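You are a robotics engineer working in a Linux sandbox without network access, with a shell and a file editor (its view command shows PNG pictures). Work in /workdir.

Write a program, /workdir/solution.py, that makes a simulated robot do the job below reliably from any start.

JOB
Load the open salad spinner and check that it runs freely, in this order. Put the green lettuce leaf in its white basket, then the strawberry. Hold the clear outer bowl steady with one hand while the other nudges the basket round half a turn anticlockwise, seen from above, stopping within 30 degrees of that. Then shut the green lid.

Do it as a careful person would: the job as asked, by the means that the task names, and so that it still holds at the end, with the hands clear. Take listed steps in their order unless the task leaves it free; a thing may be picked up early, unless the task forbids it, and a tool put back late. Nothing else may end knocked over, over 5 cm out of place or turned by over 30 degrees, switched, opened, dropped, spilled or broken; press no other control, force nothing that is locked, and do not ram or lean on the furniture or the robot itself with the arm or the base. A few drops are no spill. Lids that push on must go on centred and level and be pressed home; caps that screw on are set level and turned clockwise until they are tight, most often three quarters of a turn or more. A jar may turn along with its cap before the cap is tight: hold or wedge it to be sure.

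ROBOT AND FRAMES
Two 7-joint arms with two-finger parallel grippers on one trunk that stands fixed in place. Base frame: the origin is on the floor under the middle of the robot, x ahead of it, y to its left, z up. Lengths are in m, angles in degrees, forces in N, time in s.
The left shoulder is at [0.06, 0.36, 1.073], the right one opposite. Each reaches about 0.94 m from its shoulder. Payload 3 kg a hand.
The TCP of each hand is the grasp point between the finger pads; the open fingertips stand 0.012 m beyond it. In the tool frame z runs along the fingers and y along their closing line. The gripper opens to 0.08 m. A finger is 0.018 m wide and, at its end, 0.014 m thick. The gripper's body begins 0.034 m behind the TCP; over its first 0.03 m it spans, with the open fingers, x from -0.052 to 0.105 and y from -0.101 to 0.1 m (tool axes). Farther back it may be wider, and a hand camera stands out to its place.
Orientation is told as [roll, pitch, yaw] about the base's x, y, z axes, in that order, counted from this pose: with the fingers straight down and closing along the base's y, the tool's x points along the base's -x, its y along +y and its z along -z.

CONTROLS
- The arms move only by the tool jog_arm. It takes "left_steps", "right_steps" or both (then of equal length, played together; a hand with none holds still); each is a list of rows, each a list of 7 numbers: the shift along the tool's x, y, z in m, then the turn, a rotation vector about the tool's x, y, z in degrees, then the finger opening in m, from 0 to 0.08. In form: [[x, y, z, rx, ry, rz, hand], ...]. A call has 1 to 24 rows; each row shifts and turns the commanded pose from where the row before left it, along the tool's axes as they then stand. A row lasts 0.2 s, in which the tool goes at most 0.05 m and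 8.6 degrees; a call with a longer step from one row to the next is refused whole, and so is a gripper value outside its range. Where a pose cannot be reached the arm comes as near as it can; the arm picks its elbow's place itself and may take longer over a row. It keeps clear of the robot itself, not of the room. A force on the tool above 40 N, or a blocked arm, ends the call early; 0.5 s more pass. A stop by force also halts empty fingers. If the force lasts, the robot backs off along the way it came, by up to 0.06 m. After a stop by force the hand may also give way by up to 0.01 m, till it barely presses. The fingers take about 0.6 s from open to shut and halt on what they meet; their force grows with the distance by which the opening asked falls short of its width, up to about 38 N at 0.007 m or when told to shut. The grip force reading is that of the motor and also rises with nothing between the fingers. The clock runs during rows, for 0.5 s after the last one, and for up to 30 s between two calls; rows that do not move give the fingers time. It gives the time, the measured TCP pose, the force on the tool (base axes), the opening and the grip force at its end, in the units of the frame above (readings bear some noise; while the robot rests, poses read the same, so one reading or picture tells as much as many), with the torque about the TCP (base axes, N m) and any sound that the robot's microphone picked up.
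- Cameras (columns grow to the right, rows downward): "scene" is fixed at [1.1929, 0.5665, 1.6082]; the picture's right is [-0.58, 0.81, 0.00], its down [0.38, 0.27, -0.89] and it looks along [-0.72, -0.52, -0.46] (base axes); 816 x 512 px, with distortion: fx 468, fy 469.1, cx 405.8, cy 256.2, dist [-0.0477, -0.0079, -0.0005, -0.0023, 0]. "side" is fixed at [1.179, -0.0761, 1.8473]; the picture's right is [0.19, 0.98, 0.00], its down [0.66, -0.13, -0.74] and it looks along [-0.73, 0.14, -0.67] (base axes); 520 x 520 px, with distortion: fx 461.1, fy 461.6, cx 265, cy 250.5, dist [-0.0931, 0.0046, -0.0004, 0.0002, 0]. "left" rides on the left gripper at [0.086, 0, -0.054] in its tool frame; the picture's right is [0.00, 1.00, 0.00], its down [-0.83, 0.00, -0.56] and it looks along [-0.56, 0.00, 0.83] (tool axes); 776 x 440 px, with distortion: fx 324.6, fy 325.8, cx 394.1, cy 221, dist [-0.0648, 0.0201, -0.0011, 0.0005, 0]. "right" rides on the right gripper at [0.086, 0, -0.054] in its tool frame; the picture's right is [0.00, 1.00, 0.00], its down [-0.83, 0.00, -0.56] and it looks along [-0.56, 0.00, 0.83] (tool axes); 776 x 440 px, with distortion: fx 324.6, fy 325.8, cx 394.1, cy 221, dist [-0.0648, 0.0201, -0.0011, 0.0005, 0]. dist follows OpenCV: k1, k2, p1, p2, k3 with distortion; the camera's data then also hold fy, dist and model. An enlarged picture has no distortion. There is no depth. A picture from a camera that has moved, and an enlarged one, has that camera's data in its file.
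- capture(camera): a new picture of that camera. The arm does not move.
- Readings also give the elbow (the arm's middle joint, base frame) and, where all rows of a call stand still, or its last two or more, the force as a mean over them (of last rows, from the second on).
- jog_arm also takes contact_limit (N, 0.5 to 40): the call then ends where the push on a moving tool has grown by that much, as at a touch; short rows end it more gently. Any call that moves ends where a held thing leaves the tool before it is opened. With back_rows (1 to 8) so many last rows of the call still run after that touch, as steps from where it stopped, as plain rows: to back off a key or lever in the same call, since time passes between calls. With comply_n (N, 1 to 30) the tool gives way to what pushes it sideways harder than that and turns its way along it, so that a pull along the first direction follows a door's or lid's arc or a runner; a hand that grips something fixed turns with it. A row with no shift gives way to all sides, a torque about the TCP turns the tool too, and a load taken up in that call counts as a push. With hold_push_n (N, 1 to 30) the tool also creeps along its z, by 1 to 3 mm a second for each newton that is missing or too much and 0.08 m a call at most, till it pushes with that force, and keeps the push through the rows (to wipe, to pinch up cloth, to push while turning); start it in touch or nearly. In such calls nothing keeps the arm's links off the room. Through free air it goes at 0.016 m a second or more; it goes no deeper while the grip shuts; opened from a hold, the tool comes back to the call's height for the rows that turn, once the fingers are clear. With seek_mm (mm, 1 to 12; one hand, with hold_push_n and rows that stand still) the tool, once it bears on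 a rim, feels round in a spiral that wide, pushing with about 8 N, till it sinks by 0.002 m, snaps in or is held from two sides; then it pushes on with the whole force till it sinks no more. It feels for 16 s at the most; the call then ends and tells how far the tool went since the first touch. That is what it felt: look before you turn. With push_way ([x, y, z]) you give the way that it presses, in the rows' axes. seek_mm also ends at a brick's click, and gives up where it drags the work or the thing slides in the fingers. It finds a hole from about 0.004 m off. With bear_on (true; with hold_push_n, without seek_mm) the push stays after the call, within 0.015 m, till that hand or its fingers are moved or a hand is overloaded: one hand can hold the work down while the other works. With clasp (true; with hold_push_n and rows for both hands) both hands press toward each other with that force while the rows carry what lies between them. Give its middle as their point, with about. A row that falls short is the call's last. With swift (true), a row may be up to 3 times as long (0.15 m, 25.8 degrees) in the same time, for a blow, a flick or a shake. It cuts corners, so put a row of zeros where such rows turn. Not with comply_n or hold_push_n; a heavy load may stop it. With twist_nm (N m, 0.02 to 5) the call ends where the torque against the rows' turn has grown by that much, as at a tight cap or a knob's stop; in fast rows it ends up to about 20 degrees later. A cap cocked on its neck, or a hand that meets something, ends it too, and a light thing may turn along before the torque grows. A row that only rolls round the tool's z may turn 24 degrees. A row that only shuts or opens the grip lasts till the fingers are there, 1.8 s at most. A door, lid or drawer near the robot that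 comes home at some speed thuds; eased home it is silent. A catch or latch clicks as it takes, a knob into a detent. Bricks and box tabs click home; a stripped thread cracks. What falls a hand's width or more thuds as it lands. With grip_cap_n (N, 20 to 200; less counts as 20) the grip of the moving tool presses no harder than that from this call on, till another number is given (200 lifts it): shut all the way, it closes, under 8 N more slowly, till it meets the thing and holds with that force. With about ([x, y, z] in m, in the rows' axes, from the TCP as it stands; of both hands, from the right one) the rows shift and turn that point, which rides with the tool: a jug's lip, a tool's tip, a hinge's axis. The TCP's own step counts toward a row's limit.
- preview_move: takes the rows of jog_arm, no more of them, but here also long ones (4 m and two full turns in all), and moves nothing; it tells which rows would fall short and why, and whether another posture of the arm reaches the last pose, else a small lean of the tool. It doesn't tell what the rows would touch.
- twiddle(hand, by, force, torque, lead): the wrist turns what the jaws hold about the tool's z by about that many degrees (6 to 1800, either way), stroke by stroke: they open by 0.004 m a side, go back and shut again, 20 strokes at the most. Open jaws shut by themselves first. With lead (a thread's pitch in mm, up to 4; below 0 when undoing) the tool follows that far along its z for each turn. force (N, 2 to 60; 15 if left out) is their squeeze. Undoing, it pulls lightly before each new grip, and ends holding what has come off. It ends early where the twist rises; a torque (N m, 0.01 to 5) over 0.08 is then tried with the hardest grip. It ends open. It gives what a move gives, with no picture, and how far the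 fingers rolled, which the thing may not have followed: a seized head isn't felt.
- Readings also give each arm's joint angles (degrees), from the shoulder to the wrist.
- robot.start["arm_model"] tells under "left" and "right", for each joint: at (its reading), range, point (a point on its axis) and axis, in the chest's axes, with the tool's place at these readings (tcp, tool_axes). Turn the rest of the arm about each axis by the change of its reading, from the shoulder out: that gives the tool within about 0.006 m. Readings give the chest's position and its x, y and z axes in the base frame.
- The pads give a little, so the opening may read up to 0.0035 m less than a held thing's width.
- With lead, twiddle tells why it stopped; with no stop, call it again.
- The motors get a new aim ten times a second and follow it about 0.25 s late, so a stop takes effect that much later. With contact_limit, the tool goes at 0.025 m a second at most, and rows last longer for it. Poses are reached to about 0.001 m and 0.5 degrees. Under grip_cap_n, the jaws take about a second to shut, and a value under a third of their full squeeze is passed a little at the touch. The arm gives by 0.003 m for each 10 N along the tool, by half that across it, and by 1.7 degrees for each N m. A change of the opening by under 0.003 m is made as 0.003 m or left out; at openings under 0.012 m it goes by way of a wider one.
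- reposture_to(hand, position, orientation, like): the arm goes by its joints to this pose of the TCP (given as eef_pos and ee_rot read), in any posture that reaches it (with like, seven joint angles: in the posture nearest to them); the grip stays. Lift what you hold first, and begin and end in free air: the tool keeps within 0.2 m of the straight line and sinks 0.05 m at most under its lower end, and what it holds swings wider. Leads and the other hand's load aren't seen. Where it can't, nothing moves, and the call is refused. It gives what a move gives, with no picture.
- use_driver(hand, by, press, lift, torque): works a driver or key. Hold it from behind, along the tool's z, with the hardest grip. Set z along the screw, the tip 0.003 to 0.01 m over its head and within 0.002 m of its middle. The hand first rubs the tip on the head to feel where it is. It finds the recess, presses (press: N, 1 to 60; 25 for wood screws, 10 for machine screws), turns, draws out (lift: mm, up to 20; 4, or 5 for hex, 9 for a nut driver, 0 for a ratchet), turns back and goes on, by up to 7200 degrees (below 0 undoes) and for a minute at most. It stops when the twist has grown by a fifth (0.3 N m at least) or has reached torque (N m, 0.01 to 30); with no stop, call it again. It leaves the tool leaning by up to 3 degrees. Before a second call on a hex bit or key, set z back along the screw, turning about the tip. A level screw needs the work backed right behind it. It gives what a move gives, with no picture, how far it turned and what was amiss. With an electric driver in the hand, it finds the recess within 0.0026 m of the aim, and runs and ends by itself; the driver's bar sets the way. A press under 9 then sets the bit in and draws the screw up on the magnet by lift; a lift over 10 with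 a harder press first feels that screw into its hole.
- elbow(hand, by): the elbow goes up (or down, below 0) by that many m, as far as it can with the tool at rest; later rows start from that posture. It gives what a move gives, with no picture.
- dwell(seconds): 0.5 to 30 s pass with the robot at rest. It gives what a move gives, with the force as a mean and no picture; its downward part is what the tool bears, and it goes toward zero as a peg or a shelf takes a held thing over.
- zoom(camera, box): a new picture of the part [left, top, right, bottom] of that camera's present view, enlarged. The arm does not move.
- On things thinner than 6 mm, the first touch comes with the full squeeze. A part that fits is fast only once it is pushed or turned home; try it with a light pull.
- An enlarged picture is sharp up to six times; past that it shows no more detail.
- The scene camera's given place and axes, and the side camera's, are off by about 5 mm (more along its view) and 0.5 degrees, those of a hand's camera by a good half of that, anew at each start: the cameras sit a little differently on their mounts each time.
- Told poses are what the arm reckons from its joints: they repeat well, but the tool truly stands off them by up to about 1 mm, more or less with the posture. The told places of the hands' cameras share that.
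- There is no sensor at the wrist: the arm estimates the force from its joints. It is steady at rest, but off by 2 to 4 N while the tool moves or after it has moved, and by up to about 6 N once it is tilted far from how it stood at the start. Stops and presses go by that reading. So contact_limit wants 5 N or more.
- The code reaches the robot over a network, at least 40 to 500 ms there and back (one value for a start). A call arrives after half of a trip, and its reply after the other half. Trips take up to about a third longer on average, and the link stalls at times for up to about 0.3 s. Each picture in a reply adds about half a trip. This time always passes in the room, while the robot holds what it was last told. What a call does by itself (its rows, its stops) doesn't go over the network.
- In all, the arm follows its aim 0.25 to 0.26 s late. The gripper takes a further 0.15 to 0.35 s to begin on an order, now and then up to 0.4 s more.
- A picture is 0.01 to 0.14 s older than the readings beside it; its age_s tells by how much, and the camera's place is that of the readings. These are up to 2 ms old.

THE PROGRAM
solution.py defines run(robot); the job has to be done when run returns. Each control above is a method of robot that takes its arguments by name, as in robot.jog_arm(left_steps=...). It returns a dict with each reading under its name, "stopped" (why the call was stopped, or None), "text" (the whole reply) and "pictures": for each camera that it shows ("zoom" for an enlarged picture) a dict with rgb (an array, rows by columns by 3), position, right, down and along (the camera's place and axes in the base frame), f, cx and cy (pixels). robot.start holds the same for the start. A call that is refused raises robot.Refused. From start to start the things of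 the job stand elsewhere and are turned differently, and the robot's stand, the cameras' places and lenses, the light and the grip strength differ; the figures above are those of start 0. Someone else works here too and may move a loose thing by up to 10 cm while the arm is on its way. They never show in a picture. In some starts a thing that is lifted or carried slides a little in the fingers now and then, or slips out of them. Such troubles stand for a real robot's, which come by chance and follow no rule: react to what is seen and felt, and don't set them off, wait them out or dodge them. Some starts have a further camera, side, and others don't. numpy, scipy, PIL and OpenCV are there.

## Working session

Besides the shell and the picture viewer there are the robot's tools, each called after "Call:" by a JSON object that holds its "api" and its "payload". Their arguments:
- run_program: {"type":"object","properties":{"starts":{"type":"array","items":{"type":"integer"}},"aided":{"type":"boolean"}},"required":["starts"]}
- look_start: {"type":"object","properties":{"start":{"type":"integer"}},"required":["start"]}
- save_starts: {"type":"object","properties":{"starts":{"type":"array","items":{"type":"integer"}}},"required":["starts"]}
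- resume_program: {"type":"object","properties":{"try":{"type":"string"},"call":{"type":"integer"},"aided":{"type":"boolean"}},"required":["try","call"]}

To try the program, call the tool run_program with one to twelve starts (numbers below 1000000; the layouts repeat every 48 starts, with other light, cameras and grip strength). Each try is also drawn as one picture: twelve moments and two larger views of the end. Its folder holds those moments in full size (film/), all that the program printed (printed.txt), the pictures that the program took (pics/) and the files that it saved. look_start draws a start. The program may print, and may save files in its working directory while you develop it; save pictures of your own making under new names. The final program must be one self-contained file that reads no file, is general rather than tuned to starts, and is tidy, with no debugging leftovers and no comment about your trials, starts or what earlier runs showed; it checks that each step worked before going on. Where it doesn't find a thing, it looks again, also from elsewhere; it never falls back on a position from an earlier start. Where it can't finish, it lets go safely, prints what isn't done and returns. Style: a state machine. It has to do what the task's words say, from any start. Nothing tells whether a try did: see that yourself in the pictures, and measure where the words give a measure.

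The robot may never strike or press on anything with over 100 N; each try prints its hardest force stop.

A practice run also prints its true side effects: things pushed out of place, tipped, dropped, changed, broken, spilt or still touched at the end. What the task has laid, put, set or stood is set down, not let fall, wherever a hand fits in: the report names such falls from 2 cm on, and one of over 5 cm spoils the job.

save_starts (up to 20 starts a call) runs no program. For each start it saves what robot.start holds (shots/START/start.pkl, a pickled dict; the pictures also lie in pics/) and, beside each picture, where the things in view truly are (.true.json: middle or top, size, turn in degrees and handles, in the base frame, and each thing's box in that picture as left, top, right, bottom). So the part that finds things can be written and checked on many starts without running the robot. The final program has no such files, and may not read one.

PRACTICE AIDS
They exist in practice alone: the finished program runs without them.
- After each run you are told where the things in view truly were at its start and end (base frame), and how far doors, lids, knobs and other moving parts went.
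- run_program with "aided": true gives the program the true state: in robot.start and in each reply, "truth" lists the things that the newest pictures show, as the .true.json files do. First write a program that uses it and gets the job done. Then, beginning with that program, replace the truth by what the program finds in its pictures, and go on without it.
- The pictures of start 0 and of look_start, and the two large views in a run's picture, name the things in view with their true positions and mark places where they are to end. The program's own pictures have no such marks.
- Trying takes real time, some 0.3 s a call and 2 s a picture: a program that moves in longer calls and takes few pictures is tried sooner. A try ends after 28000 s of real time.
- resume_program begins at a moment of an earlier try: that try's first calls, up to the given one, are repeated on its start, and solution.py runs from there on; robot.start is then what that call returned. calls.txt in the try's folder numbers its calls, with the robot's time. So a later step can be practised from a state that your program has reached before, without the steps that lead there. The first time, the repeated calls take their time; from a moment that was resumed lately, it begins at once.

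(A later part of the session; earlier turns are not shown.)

View /workdir/tmp/look078.png

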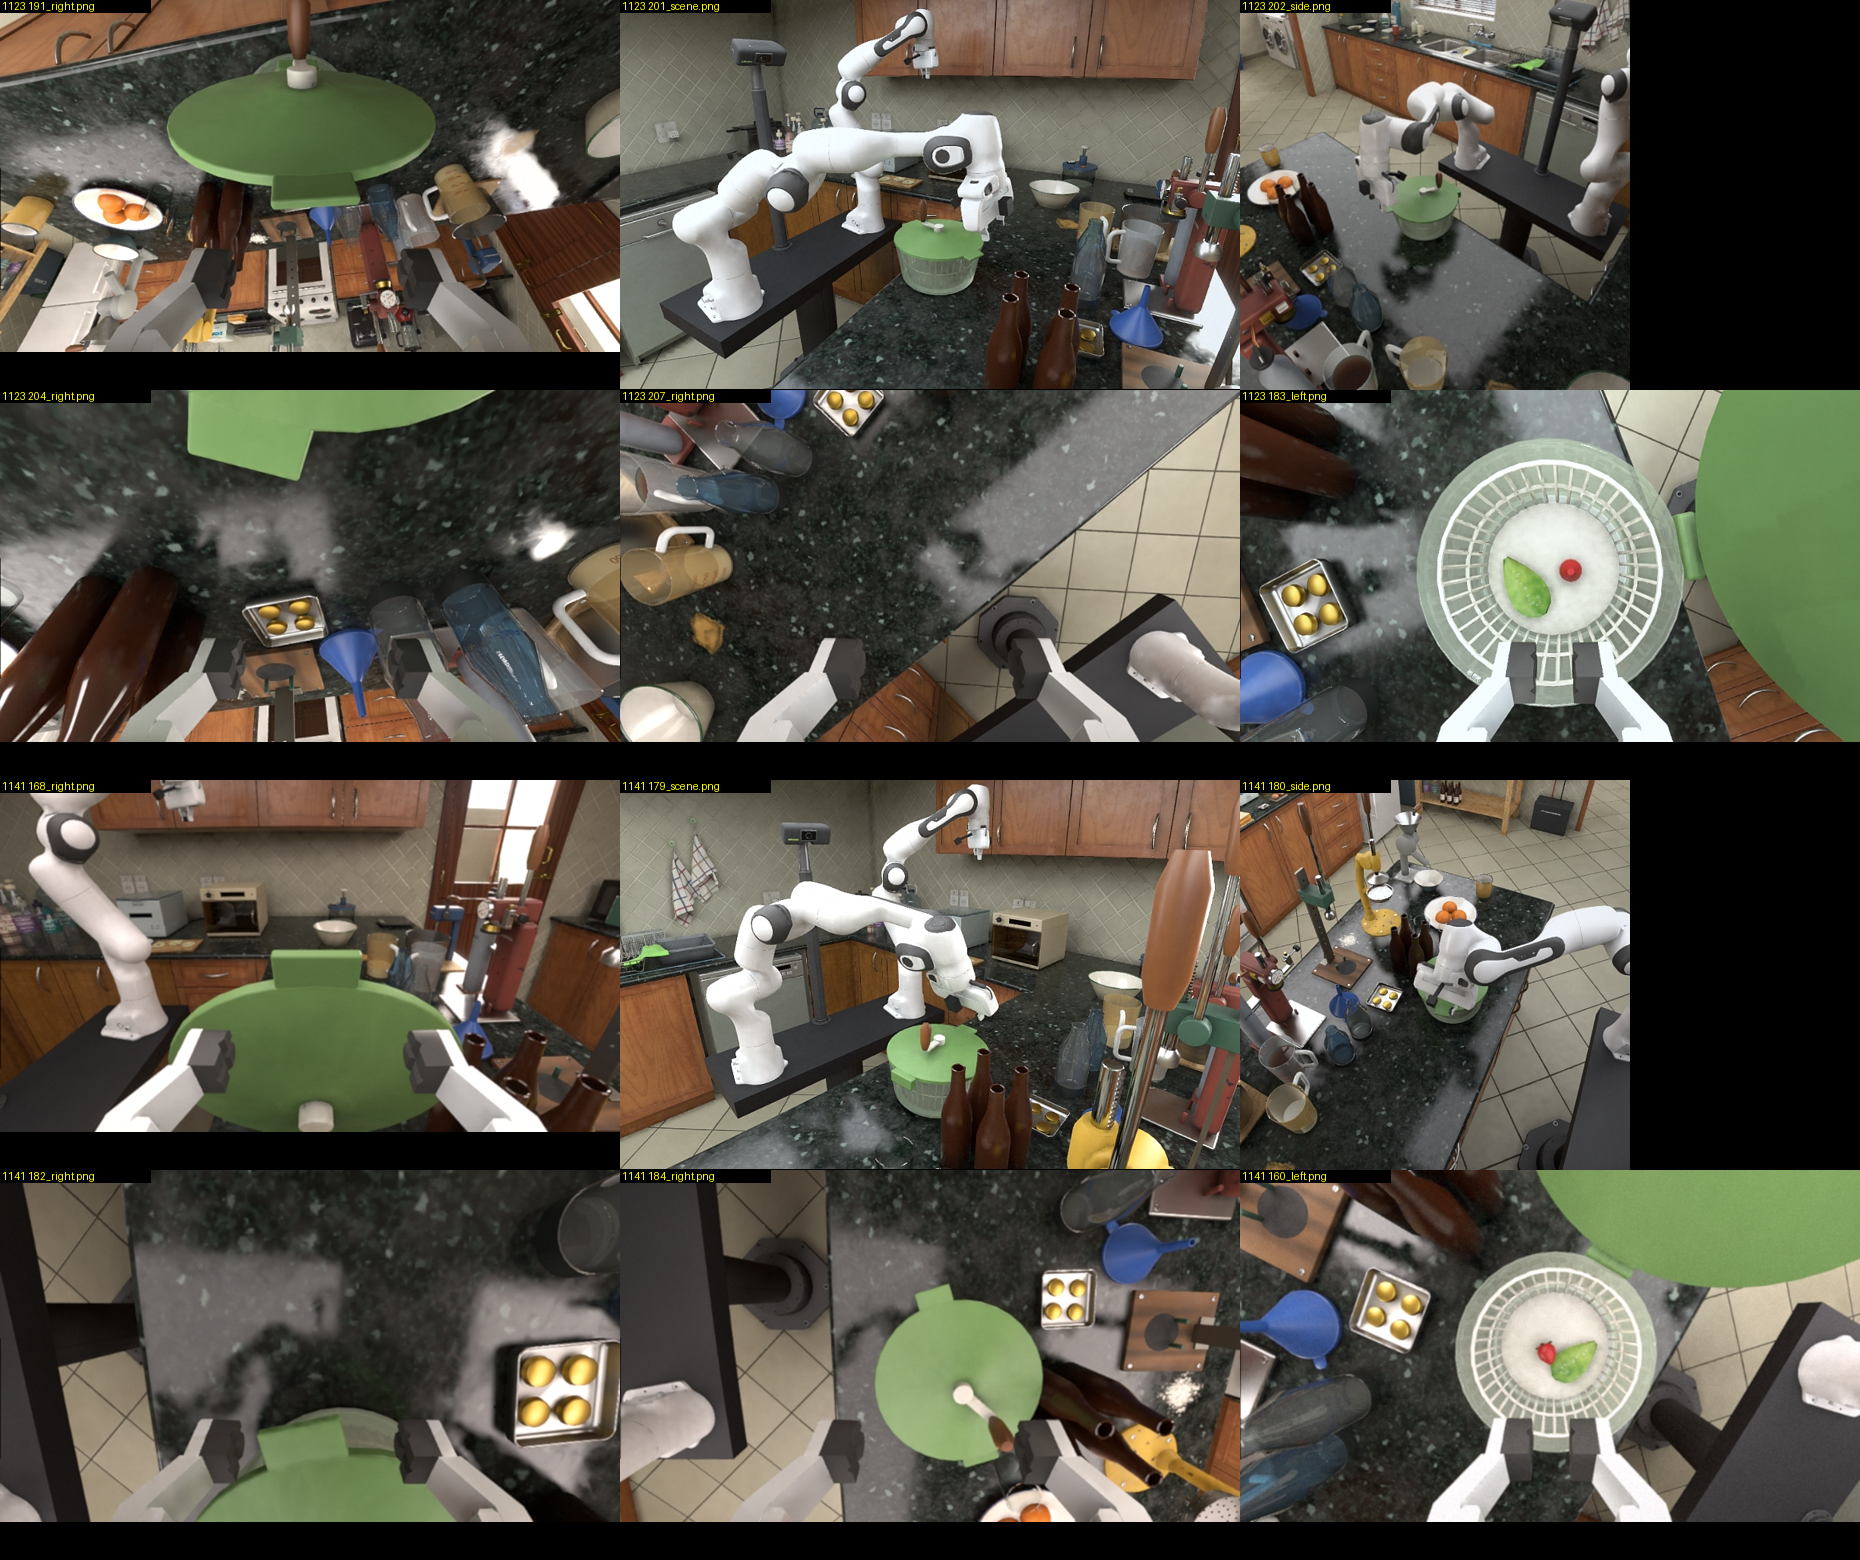

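```bash
cd /workdir && cmp solution.py tmp/final_078.py && cat > tmp/probe.py <<'E'
def run(robot):
    print("\n".join(l for l in robot.start["text"].splitlines() if not l.startswith(("left", "chest"))))
    robot.capture(camera="right")
E
cp tmp/probe.py solution.py
```

```text
(no output)
```

Call:
{"api": "resume_program", "payload": {"try": "runs/078_start1123", "call": 159}}

```text
start 1123: the program ran to its end; ended at 334 s after 1 calls; force stops 0; side effects: spinner lid is still touched; picture: runs/079_start1123/film.png
truly, at the start (base frame, m): lettuce leaf middle [0.727, -0.334, 0.904], turned -152.0 degrees; salad spinner basket top [0.703, -0.113, 0.916], turned 81.0 degrees; strawberry middle [0.887, 0.343, 0.914], turned -41.0 degrees; salad spinner middle [0.696, -0.112, 0.964], turned 81.0 degrees; salad spinner basket middle [0.703, -0.113, 0.947], turned to -0.0 degrees (shut 0.0, open 360.0); salad spinner lid middle [0.532, -0.085, 1.158], turned to 105.0 degrees (shut 0.0, open 105.0); salad spinner crank middle [0.497, -0.079, 1.103], turned to 0.0 degrees (shut 0.0, open 360.0)
truly, at the end (base frame, m): lettuce leaf middle [0.746, -0.103, 0.92], turned 13.0 degrees; salad spinner basket top [0.704, -0.11, 0.916], turned -97.0 degrees; strawberry middle [0.683, -0.103, 0.931], turned 160.0 degrees; salad spinner middle [0.697, -0.109, 0.964], turned 81.0 degrees; salad spinner basket middle [0.704, -0.11, 0.947], turned to 181.7 degrees (shut 0.0, open 360.0); salad spinner lid middle [0.534, -0.084, 1.158], turned to 104.9 degrees (shut 0.0, open 105.0); salad spinner crank middle [0.498, -0.078, 1.103], turned to 0.5 degrees (shut 0.0, open 360.0); food dehydrator heat dial middle [0.21, 0.766, 1.137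], turned to 0.0 degrees (shut 0.0, open 180.0)
truly, parts that move: salad spinner basket turns from 0 (shut) to 360 (open) degrees: -0 at the start, -0 to 0.1 on the way, 0.1 at the end; salad spinner lid turns from 0 (shut) to 105 (open) degrees: 105 at the start, 104.9 to 105 on the way, 104.9 at the end; salad spinner crank turns from 0 (shut) to 360 (open) degrees: 0 at the start, 0 to 0.5 on the way, 0.5 at the end; food dehydrator heat dial turns from 0 (shut) to 180 (open) degrees: 0 at the start, 0 to 0 on the way, 0 at the end; cutlery top drawer slides from 0 (shut) to 380 (open) mm: 0 at the start, 0 to 0 on the way, 0 at the end; food dehydrator door turns from 0 (shut) to 110 (open) degrees: 0 at the start, 0 to 0 on the way, 0 at the end; butter churn paddle turns from 0 (shut) to 360 (open) degrees: 0 at the start, 0 to 0 on the way, 0 at the end; butter churn crank turns from 0 (shut) to 360 (open) degrees: 0 at the start, 0 to 0 on the way, 0 at the end
time_s: 332.8
right_eef_pos: [0.4985, -0.0782, 1.2905]
right_ee_rot: [5.0, -17.3, -8.7]
right_wrist_force: [2.1, -1.8, 1.1]
right_mean force: [2.0, -1.59, 1.15]
right_torque: [-0.03, 0.19, 0.36]
right_finger_gap: 0.0515
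right_grasp_force: 17.5
right_joint angles: [5.1, -18.1, 25.2, 108.8, 0.8, 71.0, 38.1]
right_elbow: [0.03, -0.3271, 1.3969]
right joints allow a turn about the tool's z of: [120.0, -250.0]
```

Call:
{"api": "resume_program", "payload": {"try": "runs/078_start1123", "call": 160}}

```text
start 1123: the program ran to its end; ended at 339 s after 1 calls; force stops 0; side effects: spinner lid is still touched; picture: runs/080_start1123/film.png
truly, at the start (base frame, m): lettuce leaf middle [0.727, -0.334, 0.904], turned -152.0 degrees; salad spinner basket top [0.703, -0.113, 0.916], turned 81.0 degrees; strawberry middle [0.887, 0.343, 0.914], turned -41.0 degrees; salad spinner middle [0.696, -0.112, 0.964], turned 81.0 degrees; salad spinner basket middle [0.703, -0.113, 0.947], turned to -0.0 degrees (shut 0.0, open 360.0); salad spinner lid middle [0.532, -0.085, 1.158], turned to 105.0 degrees (shut 0.0, open 105.0); salad spinner crank middle [0.497, -0.079, 1.103], turned to 0.0 degrees (shut 0.0, open 360.0)
truly, at the end (base frame, m): lettuce leaf middle [0.743, -0.1, 0.922], turned 17.0 degrees; salad spinner basket top [0.702, -0.11, 0.917], turned -94.0 degrees; strawberry middle [0.679, -0.104, 0.932], turned 163.0 degrees; salad spinner middle [0.694, -0.11, 0.965], turned 85.0 degrees; salad spinner basket middle [0.702, -0.11, 0.948], turned to 181.6 degrees (shut 0.0, open 360.0); salad spinner lid middle [0.654, -0.108, 1.132], turned to 49.3 degrees (shut 0.0, open 105.0); salad spinner crank middle [0.589, -0.101, 1.131], turned to 0.4 degrees (shut 0.0, open 360.0); food dehydrator heat dial middle [0.21, 0.766, 1.137], turned to 0.0 degrees (shut 0.0, open 180.0); plain brew bottle middle [0.95, -0.345, 1.014], turned -90.0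 degrees; soda carafe middle [1.061, -0.03, 0.995], turned -90.0 degrees; crown cap middle [1.038, -0.167, 0.908], turned 90.0 degrees; plain brew bottle middle [0.95, -0.42, 1.014], turned -90.0 degrees; plain brew bottle middle [1.035, -0.345, 1.014], turned -90.0 degrees; crown cap middle [1.038, -0.213, 0.908], turned 90.0 degrees
truly, parts that move: salad spinner basket turns from 0 (shut) to 360 (open) degrees: -0 at the start, -0 to -0 on the way, -0 at the end; salad spinner lid turns from 0 (shut) to 105 (open) degrees: 105 at the start, 49.2 to 105 on the way, 49.3 at the end; salad spinner crank turns from 0 (shut) to 360 (open) degrees: 0 at the start, 0 to 0.5 on the way, 0.4 at the end; salad spinner basket turns from 0 (shut) to 360 (open) degrees: 181.7 at the start, 181.7 to 181.7 on the way, 181.7 at the end; food dehydrator heat dial turns from 0 (shut) to 180 (open) degrees: 0 at the start, 0 to 0 on the way, 0 at the end; salad spinner basket turns from 0 (shut) to 360 (open) degrees: 181.6 at the start, 181.6 to 181.6 on the way, 181.6 at the end
time_s: 338.5
right_eef_pos: [0.7454, -0.1159, 1.2347]
right_ee_rot: [3.9, -19.3, -8.3]
right_wrist_force: [0.0, -2.4, -0.3]
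right_torque: [-0.66, 0.32, 0.06]
right_finger_gap: 0.0511
right_grasp_force: 20.4
right_joint angles: [4.4, 22.2, 22.1, 71.8, -15.9, 69.4, 34.5]
right_elbow: [0.247, -0.3149, 1.3371]
right joints allow a turn about the tool's z of: [90.0, -250.0]
```

Call:
{"api": "resume_program", "payload": {"try": "runs/078_start1123", "call": 161}}

```text
start 1123: the program ran to its end; ended at 344 s after 1 calls; force stops 0; side effects: spinner lid is still touched; picture: runs/081_start1123/film.png
truly, at the start (base frame, m): lettuce leaf middle [0.727, -0.334, 0.904], turned -152.0 degrees; salad spinner basket top [0.703, -0.113, 0.916], turned 81.0 degrees; strawberry middle [0.887, 0.343, 0.914], turned -41.0 degrees; salad spinner middle [0.696, -0.112, 0.964], turned 81.0 degrees; salad spinner basket middle [0.703, -0.113, 0.947], turned to -0.0 degrees (shut 0.0, open 360.0); salad spinner lid middle [0.532, -0.085, 1.158], turned to 105.0 degrees (shut 0.0, open 105.0); salad spinner crank middle [0.497, -0.079, 1.103], turned to 0.0 degrees (shut 0.0, open 360.0)
truly, at the end (base frame, m): lettuce leaf middle [0.747, -0.103, 0.923], turned 14.0 degrees; salad spinner basket top [0.705, -0.111, 0.918], turned -96.0 degrees; strawberry middle [0.683, -0.104, 0.933], turned 160.0 degrees; salad spinner middle [0.697, -0.11, 0.966], turned 82.0 degrees; salad spinner basket middle [0.705, -0.111, 0.949], turned to 181.3 degrees (shut 0.0, open 360.0); salad spinner lid middle [0.702, -0.112, 1.059], turned to 12.3 degrees (shut 0.0, open 105.0); salad spinner crank middle [0.649, -0.105, 1.097], turned to 0.4 degrees (shut 0.0, open 360.0); plain brew bottle middle [0.95, -0.345, 1.014], turned -90.0 degrees; soda carafe middle [1.061, -0.03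, 0.995], turned -90.0 degrees; crown cap middle [1.038, -0.167, 0.908], turned 90.0 degrees; crown cap middle [1.038, -0.213, 0.908], turned 90.0 degrees; crown cap tin middle [1.061, -0.19, 0.91], turned 94.0 degrees; crown cap middle [1.084, -0.167, 0.908], turned 90.0 degrees; plain brew bottle middle [1.035, -0.345, 1.014], turned -90.0 degrees; crown cap middle [1.084, -0.213, 0.908], turned 90.0 degrees; plain brew bottle middle [0.95, -0.42, 1.014], turned -90.0 degrees
truly, parts that move: salad spinner basket turns from 0 (shut) to 360 (open) degrees: -0 at the start, -0 to -0 on the way, -0 at the end; salad spinner lid turns from 0 (shut) to 105 (open) degrees: 105 at the start, 12.3 to 105 on the way, 12.3 at the end; salad spinner crank turns from 0 (shut) to 360 (open) degrees: 0 at the start, 0 to 0.5 on the way, 0.4 at the end; salad spinner basket turns from 0 (shut) to 360 (open) degrees: 181.7 at the start, 181.7 to 181.7 on the way, 181.7 at the end; food dehydrator heat dial turns from 0 (shut) to 180 (open) degrees: 0 at the start, 0 to 0 on the way, 0 at the end; salad spinner basket turns from 0 (shut) to 360 (open) degrees: 181.6 at the start, 181.6 to 181.6 on the way, 181.6 at the end; salad spinner basket turns from 0 (shut) to 360 (open) degrees: 181.3 at the start, 181.3 to 181.3 on the way, 181.3 at the end
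time_s: 342.8
right_eef_pos: [0.8362, -0.1298, 1.0858]
right_ee_rot: [4.0, -11.3, -8.4]
right_wrist_force: [1.0, -0.1, -0.5]
right_torque: [-0.45, 0.01, 0.07]
right_finger_gap: 0.0502
right_grasp_force: 17.0
right_joint angles: [8.0, 49.4, 18.5, 46.6, -16.1, 73.9, 29.8]
right_elbow: [0.344, -0.2939, 1.2191]
right joints allow a turn about the tool's z of: [90.0, -240.0]
```

Call:
{"api": "resume_program", "payload": {"try": "runs/078_start1123", "call": 162}}

```text
start 1123: the program ran to its end; ended at 347 s after 1 calls; force stops 0; side effects: spinner lid is still touched; picture: runs/082_start1123/film.png
truly, at the start (base frame, m): lettuce leaf middle [0.727, -0.334, 0.904], turned -152.0 degrees; salad spinner basket top [0.703, -0.113, 0.916], turned 81.0 degrees; strawberry middle [0.887, 0.343, 0.914], turned -41.0 degrees; salad spinner middle [0.696, -0.112, 0.964], turned 81.0 degrees; salad spinner basket middle [0.703, -0.113, 0.947], turned to -0.0 degrees (shut 0.0, open 360.0); salad spinner lid middle [0.532, -0.085, 1.158], turned to 105.0 degrees (shut 0.0, open 105.0); salad spinner crank middle [0.497, -0.079, 1.103], turned to 0.0 degrees (shut 0.0, open 360.0)
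truly, at the end (base frame, m): lettuce leaf middle [0.747, -0.103, 0.924], turned 14.0 degrees; salad spinner basket top [0.705, -0.111, 0.918], turned -96.0 degrees; strawberry middle [0.683, -0.104, 0.933], turned 160.0 degrees; salad spinner middle [0.696, -0.11, 0.966], turned 82.0 degrees; salad spinner basket middle [0.704, -0.111, 0.949], turned to 181.3 degrees (shut 0.0, open 360.0); salad spinner lid middle [0.703, -0.112, 1.043], turned to 5.1 degrees (shut 0.0, open 105.0); salad spinner crank middle [0.655, -0.106, 1.087], turned to 0.4 degrees (shut 0.0, open 360.0); crown cap middle [1.038, -0.167, 0.908], turned 90.0 degrees; plain brew bottle middle [0.95, -0.345, 1.014], turned -90.0 degrees; soda carafe middle [1.061, -0.03, 0.995], turned -90.0 degrees; crown cap middle [1.038, -0.213, 0.908], turned 90.0 degrees; crown cap tin middle [1.061, -0.19, 0.91], turned 94.0 degrees; crown cap middle [1.084, -0.167, 0.908], turned 90.0 degrees; crown cap middle [1.084, -0.213, 0.908], turned 90.0 degrees; plain brew bottle middle [1.035, -0.345, 1.014], turned -90.0 degrees; soda carafe middle [1.061, 0.08, 0.995], turned -90.0 degrees
truly, parts that move: salad spinner basket turns from 0 (shut) to 360 (open) degrees: -0 at the start, -0 to -0 on the way, -0 at the end; salad spinner lid turns from 0 (shut) to 105 (open) degrees: 105 at the start, 5.1 to 105 on the way, 5.1 at the end; salad spinner crank turns from 0 (shut) to 360 (open) degrees: 0 at the start, 0 to 0.5 on the way, 0.4 at the end; salad spinner basket turns from 0 (shut) to 360 (open) degrees: 181.7 at the start, 181.7 to 181.7 on the way, 181.7 at the end; food dehydrator heat dial turns from 0 (shut) to 180 (open) degrees: 0 at the start, 0 to 0 on the way, 0 at the end; salad spinner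 basket turns from 0 (shut) to 360 (open) degrees: 181.6 at the start, 181.6 to 181.6 on the way, 181.6 at the end; salad spinner basket turns from 0 (shut) to 360 (open) degrees: 181.3 at the start, 181.3 to 181.3 on the way, 181.3 at the end
time_s: 346.2
right_eef_pos: [0.84, -0.13, 1.0541]
right_ee_rot: [4.0, -8.8, -8.4]
right_wrist_force: [5.4, 1.0, 1.5]
right_torque: [-0.55, 0.26, 0.31]
right_finger_gap: 0.05
right_grasp_force: 20.6
right_joint angles: [8.5, 53.6, 18.1, 43.0, -15.4, 75.3, 29.0]
right_elbow: [0.354, -0.2899, 1.1971]
right joints allow a turn about the tool's z of: [90.0, -240.0]
stopped in row 13 (right hand): the force on the tool changed by as much as was asked; the commanded pose now lies on the row's line, as far along as the tool got
```

Call:
{"api": "resume_program", "payload": {"try": "runs/078_start1123", "call": 163}}

```text
start 1123: the program ran to its end; ended at 349 s after 1 calls; force stops 0; side effects: none; picture: runs/083_start1123/film.png
truly, at the start (base frame, m): lettuce leaf middle [0.727, -0.334, 0.904], turned -152.0 degrees; salad spinner basket top [0.703, -0.113, 0.916], turned 81.0 degrees; strawberry middle [0.887, 0.343, 0.914], turned -41.0 degrees; salad spinner middle [0.696, -0.112, 0.964], turned 81.0 degrees; salad spinner basket middle [0.703, -0.113, 0.947], turned to -0.0 degrees (shut 0.0, open 360.0); salad spinner lid middle [0.532, -0.085, 1.158], turned to 105.0 degrees (shut 0.0, open 105.0); salad spinner crank middle [0.497, -0.079, 1.103], turned to 0.0 degrees (shut 0.0, open 360.0)
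truly, at the end (base frame, m): lettuce leaf middle [0.711, -0.085, 0.928], turned 39.0 degrees; salad spinner basket top [0.683, -0.103, 0.925], turned -92.0 degrees; strawberry middle [0.663, -0.086, 0.939], turned 149.0 degrees; salad spinner middle [0.676, -0.096, 0.973], turned 69.0 degrees; salad spinner basket middle [0.683, -0.1, 0.956], turned to 199.3 degrees (shut 0.0, open 360.0); salad spinner lid middle [0.685, -0.094, 1.037], turned to 0.0 degrees (shut 0.0, open 105.0); salad spinner crank middle [0.642, -0.086, 1.086], turned to -18.3 degrees (shut 0.0, open 360.0); crown cap middle [1.038, -0.167, 0.908], turned 90.0 degrees; plain brew bottle middle [0.95, -0.345, 1.014], turned -90.0 degrees; soda carafe middle [1.061, -0.03, 0.995], turned -90.0 degrees; crown cap middle [1.038, -0.213, 0.908], turned 90.0 degrees; crown cap tin middle [1.061, -0.19, 0.91], turned 94.0 degrees; crown cap middle [1.084, -0.167, 0.908], turned 90.0 degrees; crown cap middle [1.084, -0.213, 0.908], turned 90.0 degrees; plain brew bottle middle [1.035, -0.345, 1.014], turned -90.0 degrees; soda carafe middle [1.061, 0.08, 0.995], turned -90.0 degrees
truly, parts that move: salad spinner basket turns from 0 (shut) to 360 (open) degrees: -0 at the start, -0 to -0 on the way, -0 at the end; salad spinner lid turns from 0 (shut) to 105 (open) degrees: 105 at the start, 0 to 105 on the way, 0 at the end; salad spinner crank turns from 0 (shut) to 360 (open) degrees: 0 at the start, -18.3 to 44.4 on the way, -18.3 at the end; salad spinner basket turns from 0 (shut) to 360 (open) degrees: 181.7 at the start, 181.7 to 181.7 on the way, 181.7 at the end; food dehydrator heat dial turns from 0 (shut) to 180 (open) degrees: 0 at the start, 0 to 0 on the way, 0 at the end; salad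 spinner basket turns from 0 (shut) to 360 (open) degrees: 181.6 at the start, 181.6 to 181.6 on the way, 181.6 at the end; salad spinner basket turns from 0 (shut) to 360 (open) degrees: 181.3 at the start, 181.3 to 181.3 on the way, 181.3 at the end; salad spinner basket turns from 0 (shut) to 360 (open) degrees: 199.7 at the start, 199.7 to 199.7 on the way, 199.7 at the end
time_s: 347.9
right_eef_pos: [0.8407, -0.1298, 1.0556]
right_ee_rot: [4.8, -9.0, -8.5]
right_wrist_force: [1.4, -0.2, -0.4]
right_mean force: [2.34, 0.11, 0.36]
right_torque: [-0.07, 0.01, 0.13]
right_finger_gap: 0.0619
right_grasp_force: 0.1
right_joint angles: [8.2, 53.4, 18.5, 43.3, -15.0, 74.7, 28.9]
right_elbow: [0.354, -0.2911, 1.1979]
right joints allow a turn about the tool's z of: [90.0, -240.0]
heard: thud
```

Call:
{"api": "resume_program", "payload": {"try": "runs/078_start1123", "call": 164}}

```text
start 1123: the program ran to its end; ended at 350 s after 1 calls; force stops 0; side effects: none; picture: runs/084_start1123/film.png
truly, at the start (base frame, m): lettuce leaf middle [0.727, -0.334, 0.904], turned -152.0 degrees; salad spinner basket top [0.703, -0.113, 0.916], turned 81.0 degrees; strawberry middle [0.887, 0.343, 0.914], turned -41.0 degrees; salad spinner middle [0.696, -0.112, 0.964], turned 81.0 degrees; salad spinner basket middle [0.703, -0.113, 0.947], turned to -0.0 degrees (shut 0.0, open 360.0); salad spinner lid middle [0.532, -0.085, 1.158], turned to 105.0 degrees (shut 0.0, open 105.0); salad spinner crank middle [0.497, -0.079, 1.103], turned to 0.0 degrees (shut 0.0, open 360.0)
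truly, at the end (base frame, m): lettuce leaf middle [0.685, -0.078, 0.922], turned 47.0 degrees; salad spinner basket top [0.659, -0.1, 0.917], turned -94.0 degrees; strawberry middle [0.63, -0.063, 0.933], turned 98.0 degrees; salad spinner middle [0.652, -0.097, 0.965], turned 66.0 degrees; salad spinner basket middle [0.659, -0.1, 0.948], turned to 200.2 degrees (shut 0.0, open 360.0); salad spinner lid middle [0.662, -0.101, 1.03], turned to 0.0 degrees (shut 0.0, open 105.0); salad spinner crank middle [0.638, -0.066, 1.079], turned to 34.1 degrees (shut 0.0, open 360.0); plain brew bottle middle [0.95, -0.345, 1.014], turned -90.0 degrees; soda carafe middle [1.061, -0.03, 0.995], turned -90.0 degrees; crown cap middle [1.038, -0.167, 0.908], turned 90.0 degrees; crown cap middle [1.038, -0.213, 0.908], turned 90.0 degrees; crown cap tin middle [1.061, -0.19, 0.91], turned 94.0 degrees; plain brew bottle middle [1.035, -0.345, 1.014], turned -90.0 degrees; crown cap middle [1.084, -0.167, 0.908], turned 90.0 degrees; crown cap middle [1.084, -0.213, 0.908], turned 90.0 degrees; plain brew bottle middle [0.95, -0.42, 1.014], turned -90.0 degrees
truly, parts that move: salad spinner basket turns from 0 (shut) to 360 (open) degrees: -0 at the start, -0 to -0 on the way, -0 at the end; salad spinner lid turns from 0 (shut) to 105 (open) degrees: 105 at the start, 0 to 105 on the way, 0 at the end; salad spinner crank turns from 0 (shut) to 360 (open) degrees: 0 at the start, -0.4 to 44.4 on the way, 34.1 at the end; salad spinner basket turns from 0 (shut) to 360 (open) degrees: 181.7 at the start, 181.7 to 181.7 on the way, 181.7 at the end; food dehydrator heat dial turns from 0 (shut) to 180 (open) degrees: 0 at the start, 0 to 0 on the way, 0 at the end; salad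 spinner basket turns from 0 (shut) to 360 (open) degrees: 181.6 at the start, 181.6 to 181.6 on the way, 181.6 at the end; salad spinner basket turns from 0 (shut) to 360 (open) degrees: 181.3 at the start, 181.3 to 181.3 on the way, 181.3 at the end; salad spinner basket turns from 0 (shut) to 360 (open) degrees: 199.7 at the start, 199.7 to 199.7 on the way, 199.7 at the end
time_s: 349.7
right_eef_pos: [0.8322, -0.1328, 1.1048]
right_ee_rot: [4.9, -9.2, -8.4]
right_wrist_force: [0.3, -1.0, 0.2]
right_torque: [0.02, 0.04, 0.33]
right_finger_gap: 0.0619
right_grasp_force: 0.0
right_joint angles: [9.0, 52.1, 18.3, 38.2, -14.4, 80.7, 28.2]
right_elbow: [0.35, -0.2879, 1.2051]
right joints allow a turn about the tool's z of: [90.0, -240.0]
```

```bash
cd /workdir && cp tmp/final_078.py solution.py && echo restored
```

```text
restored
```

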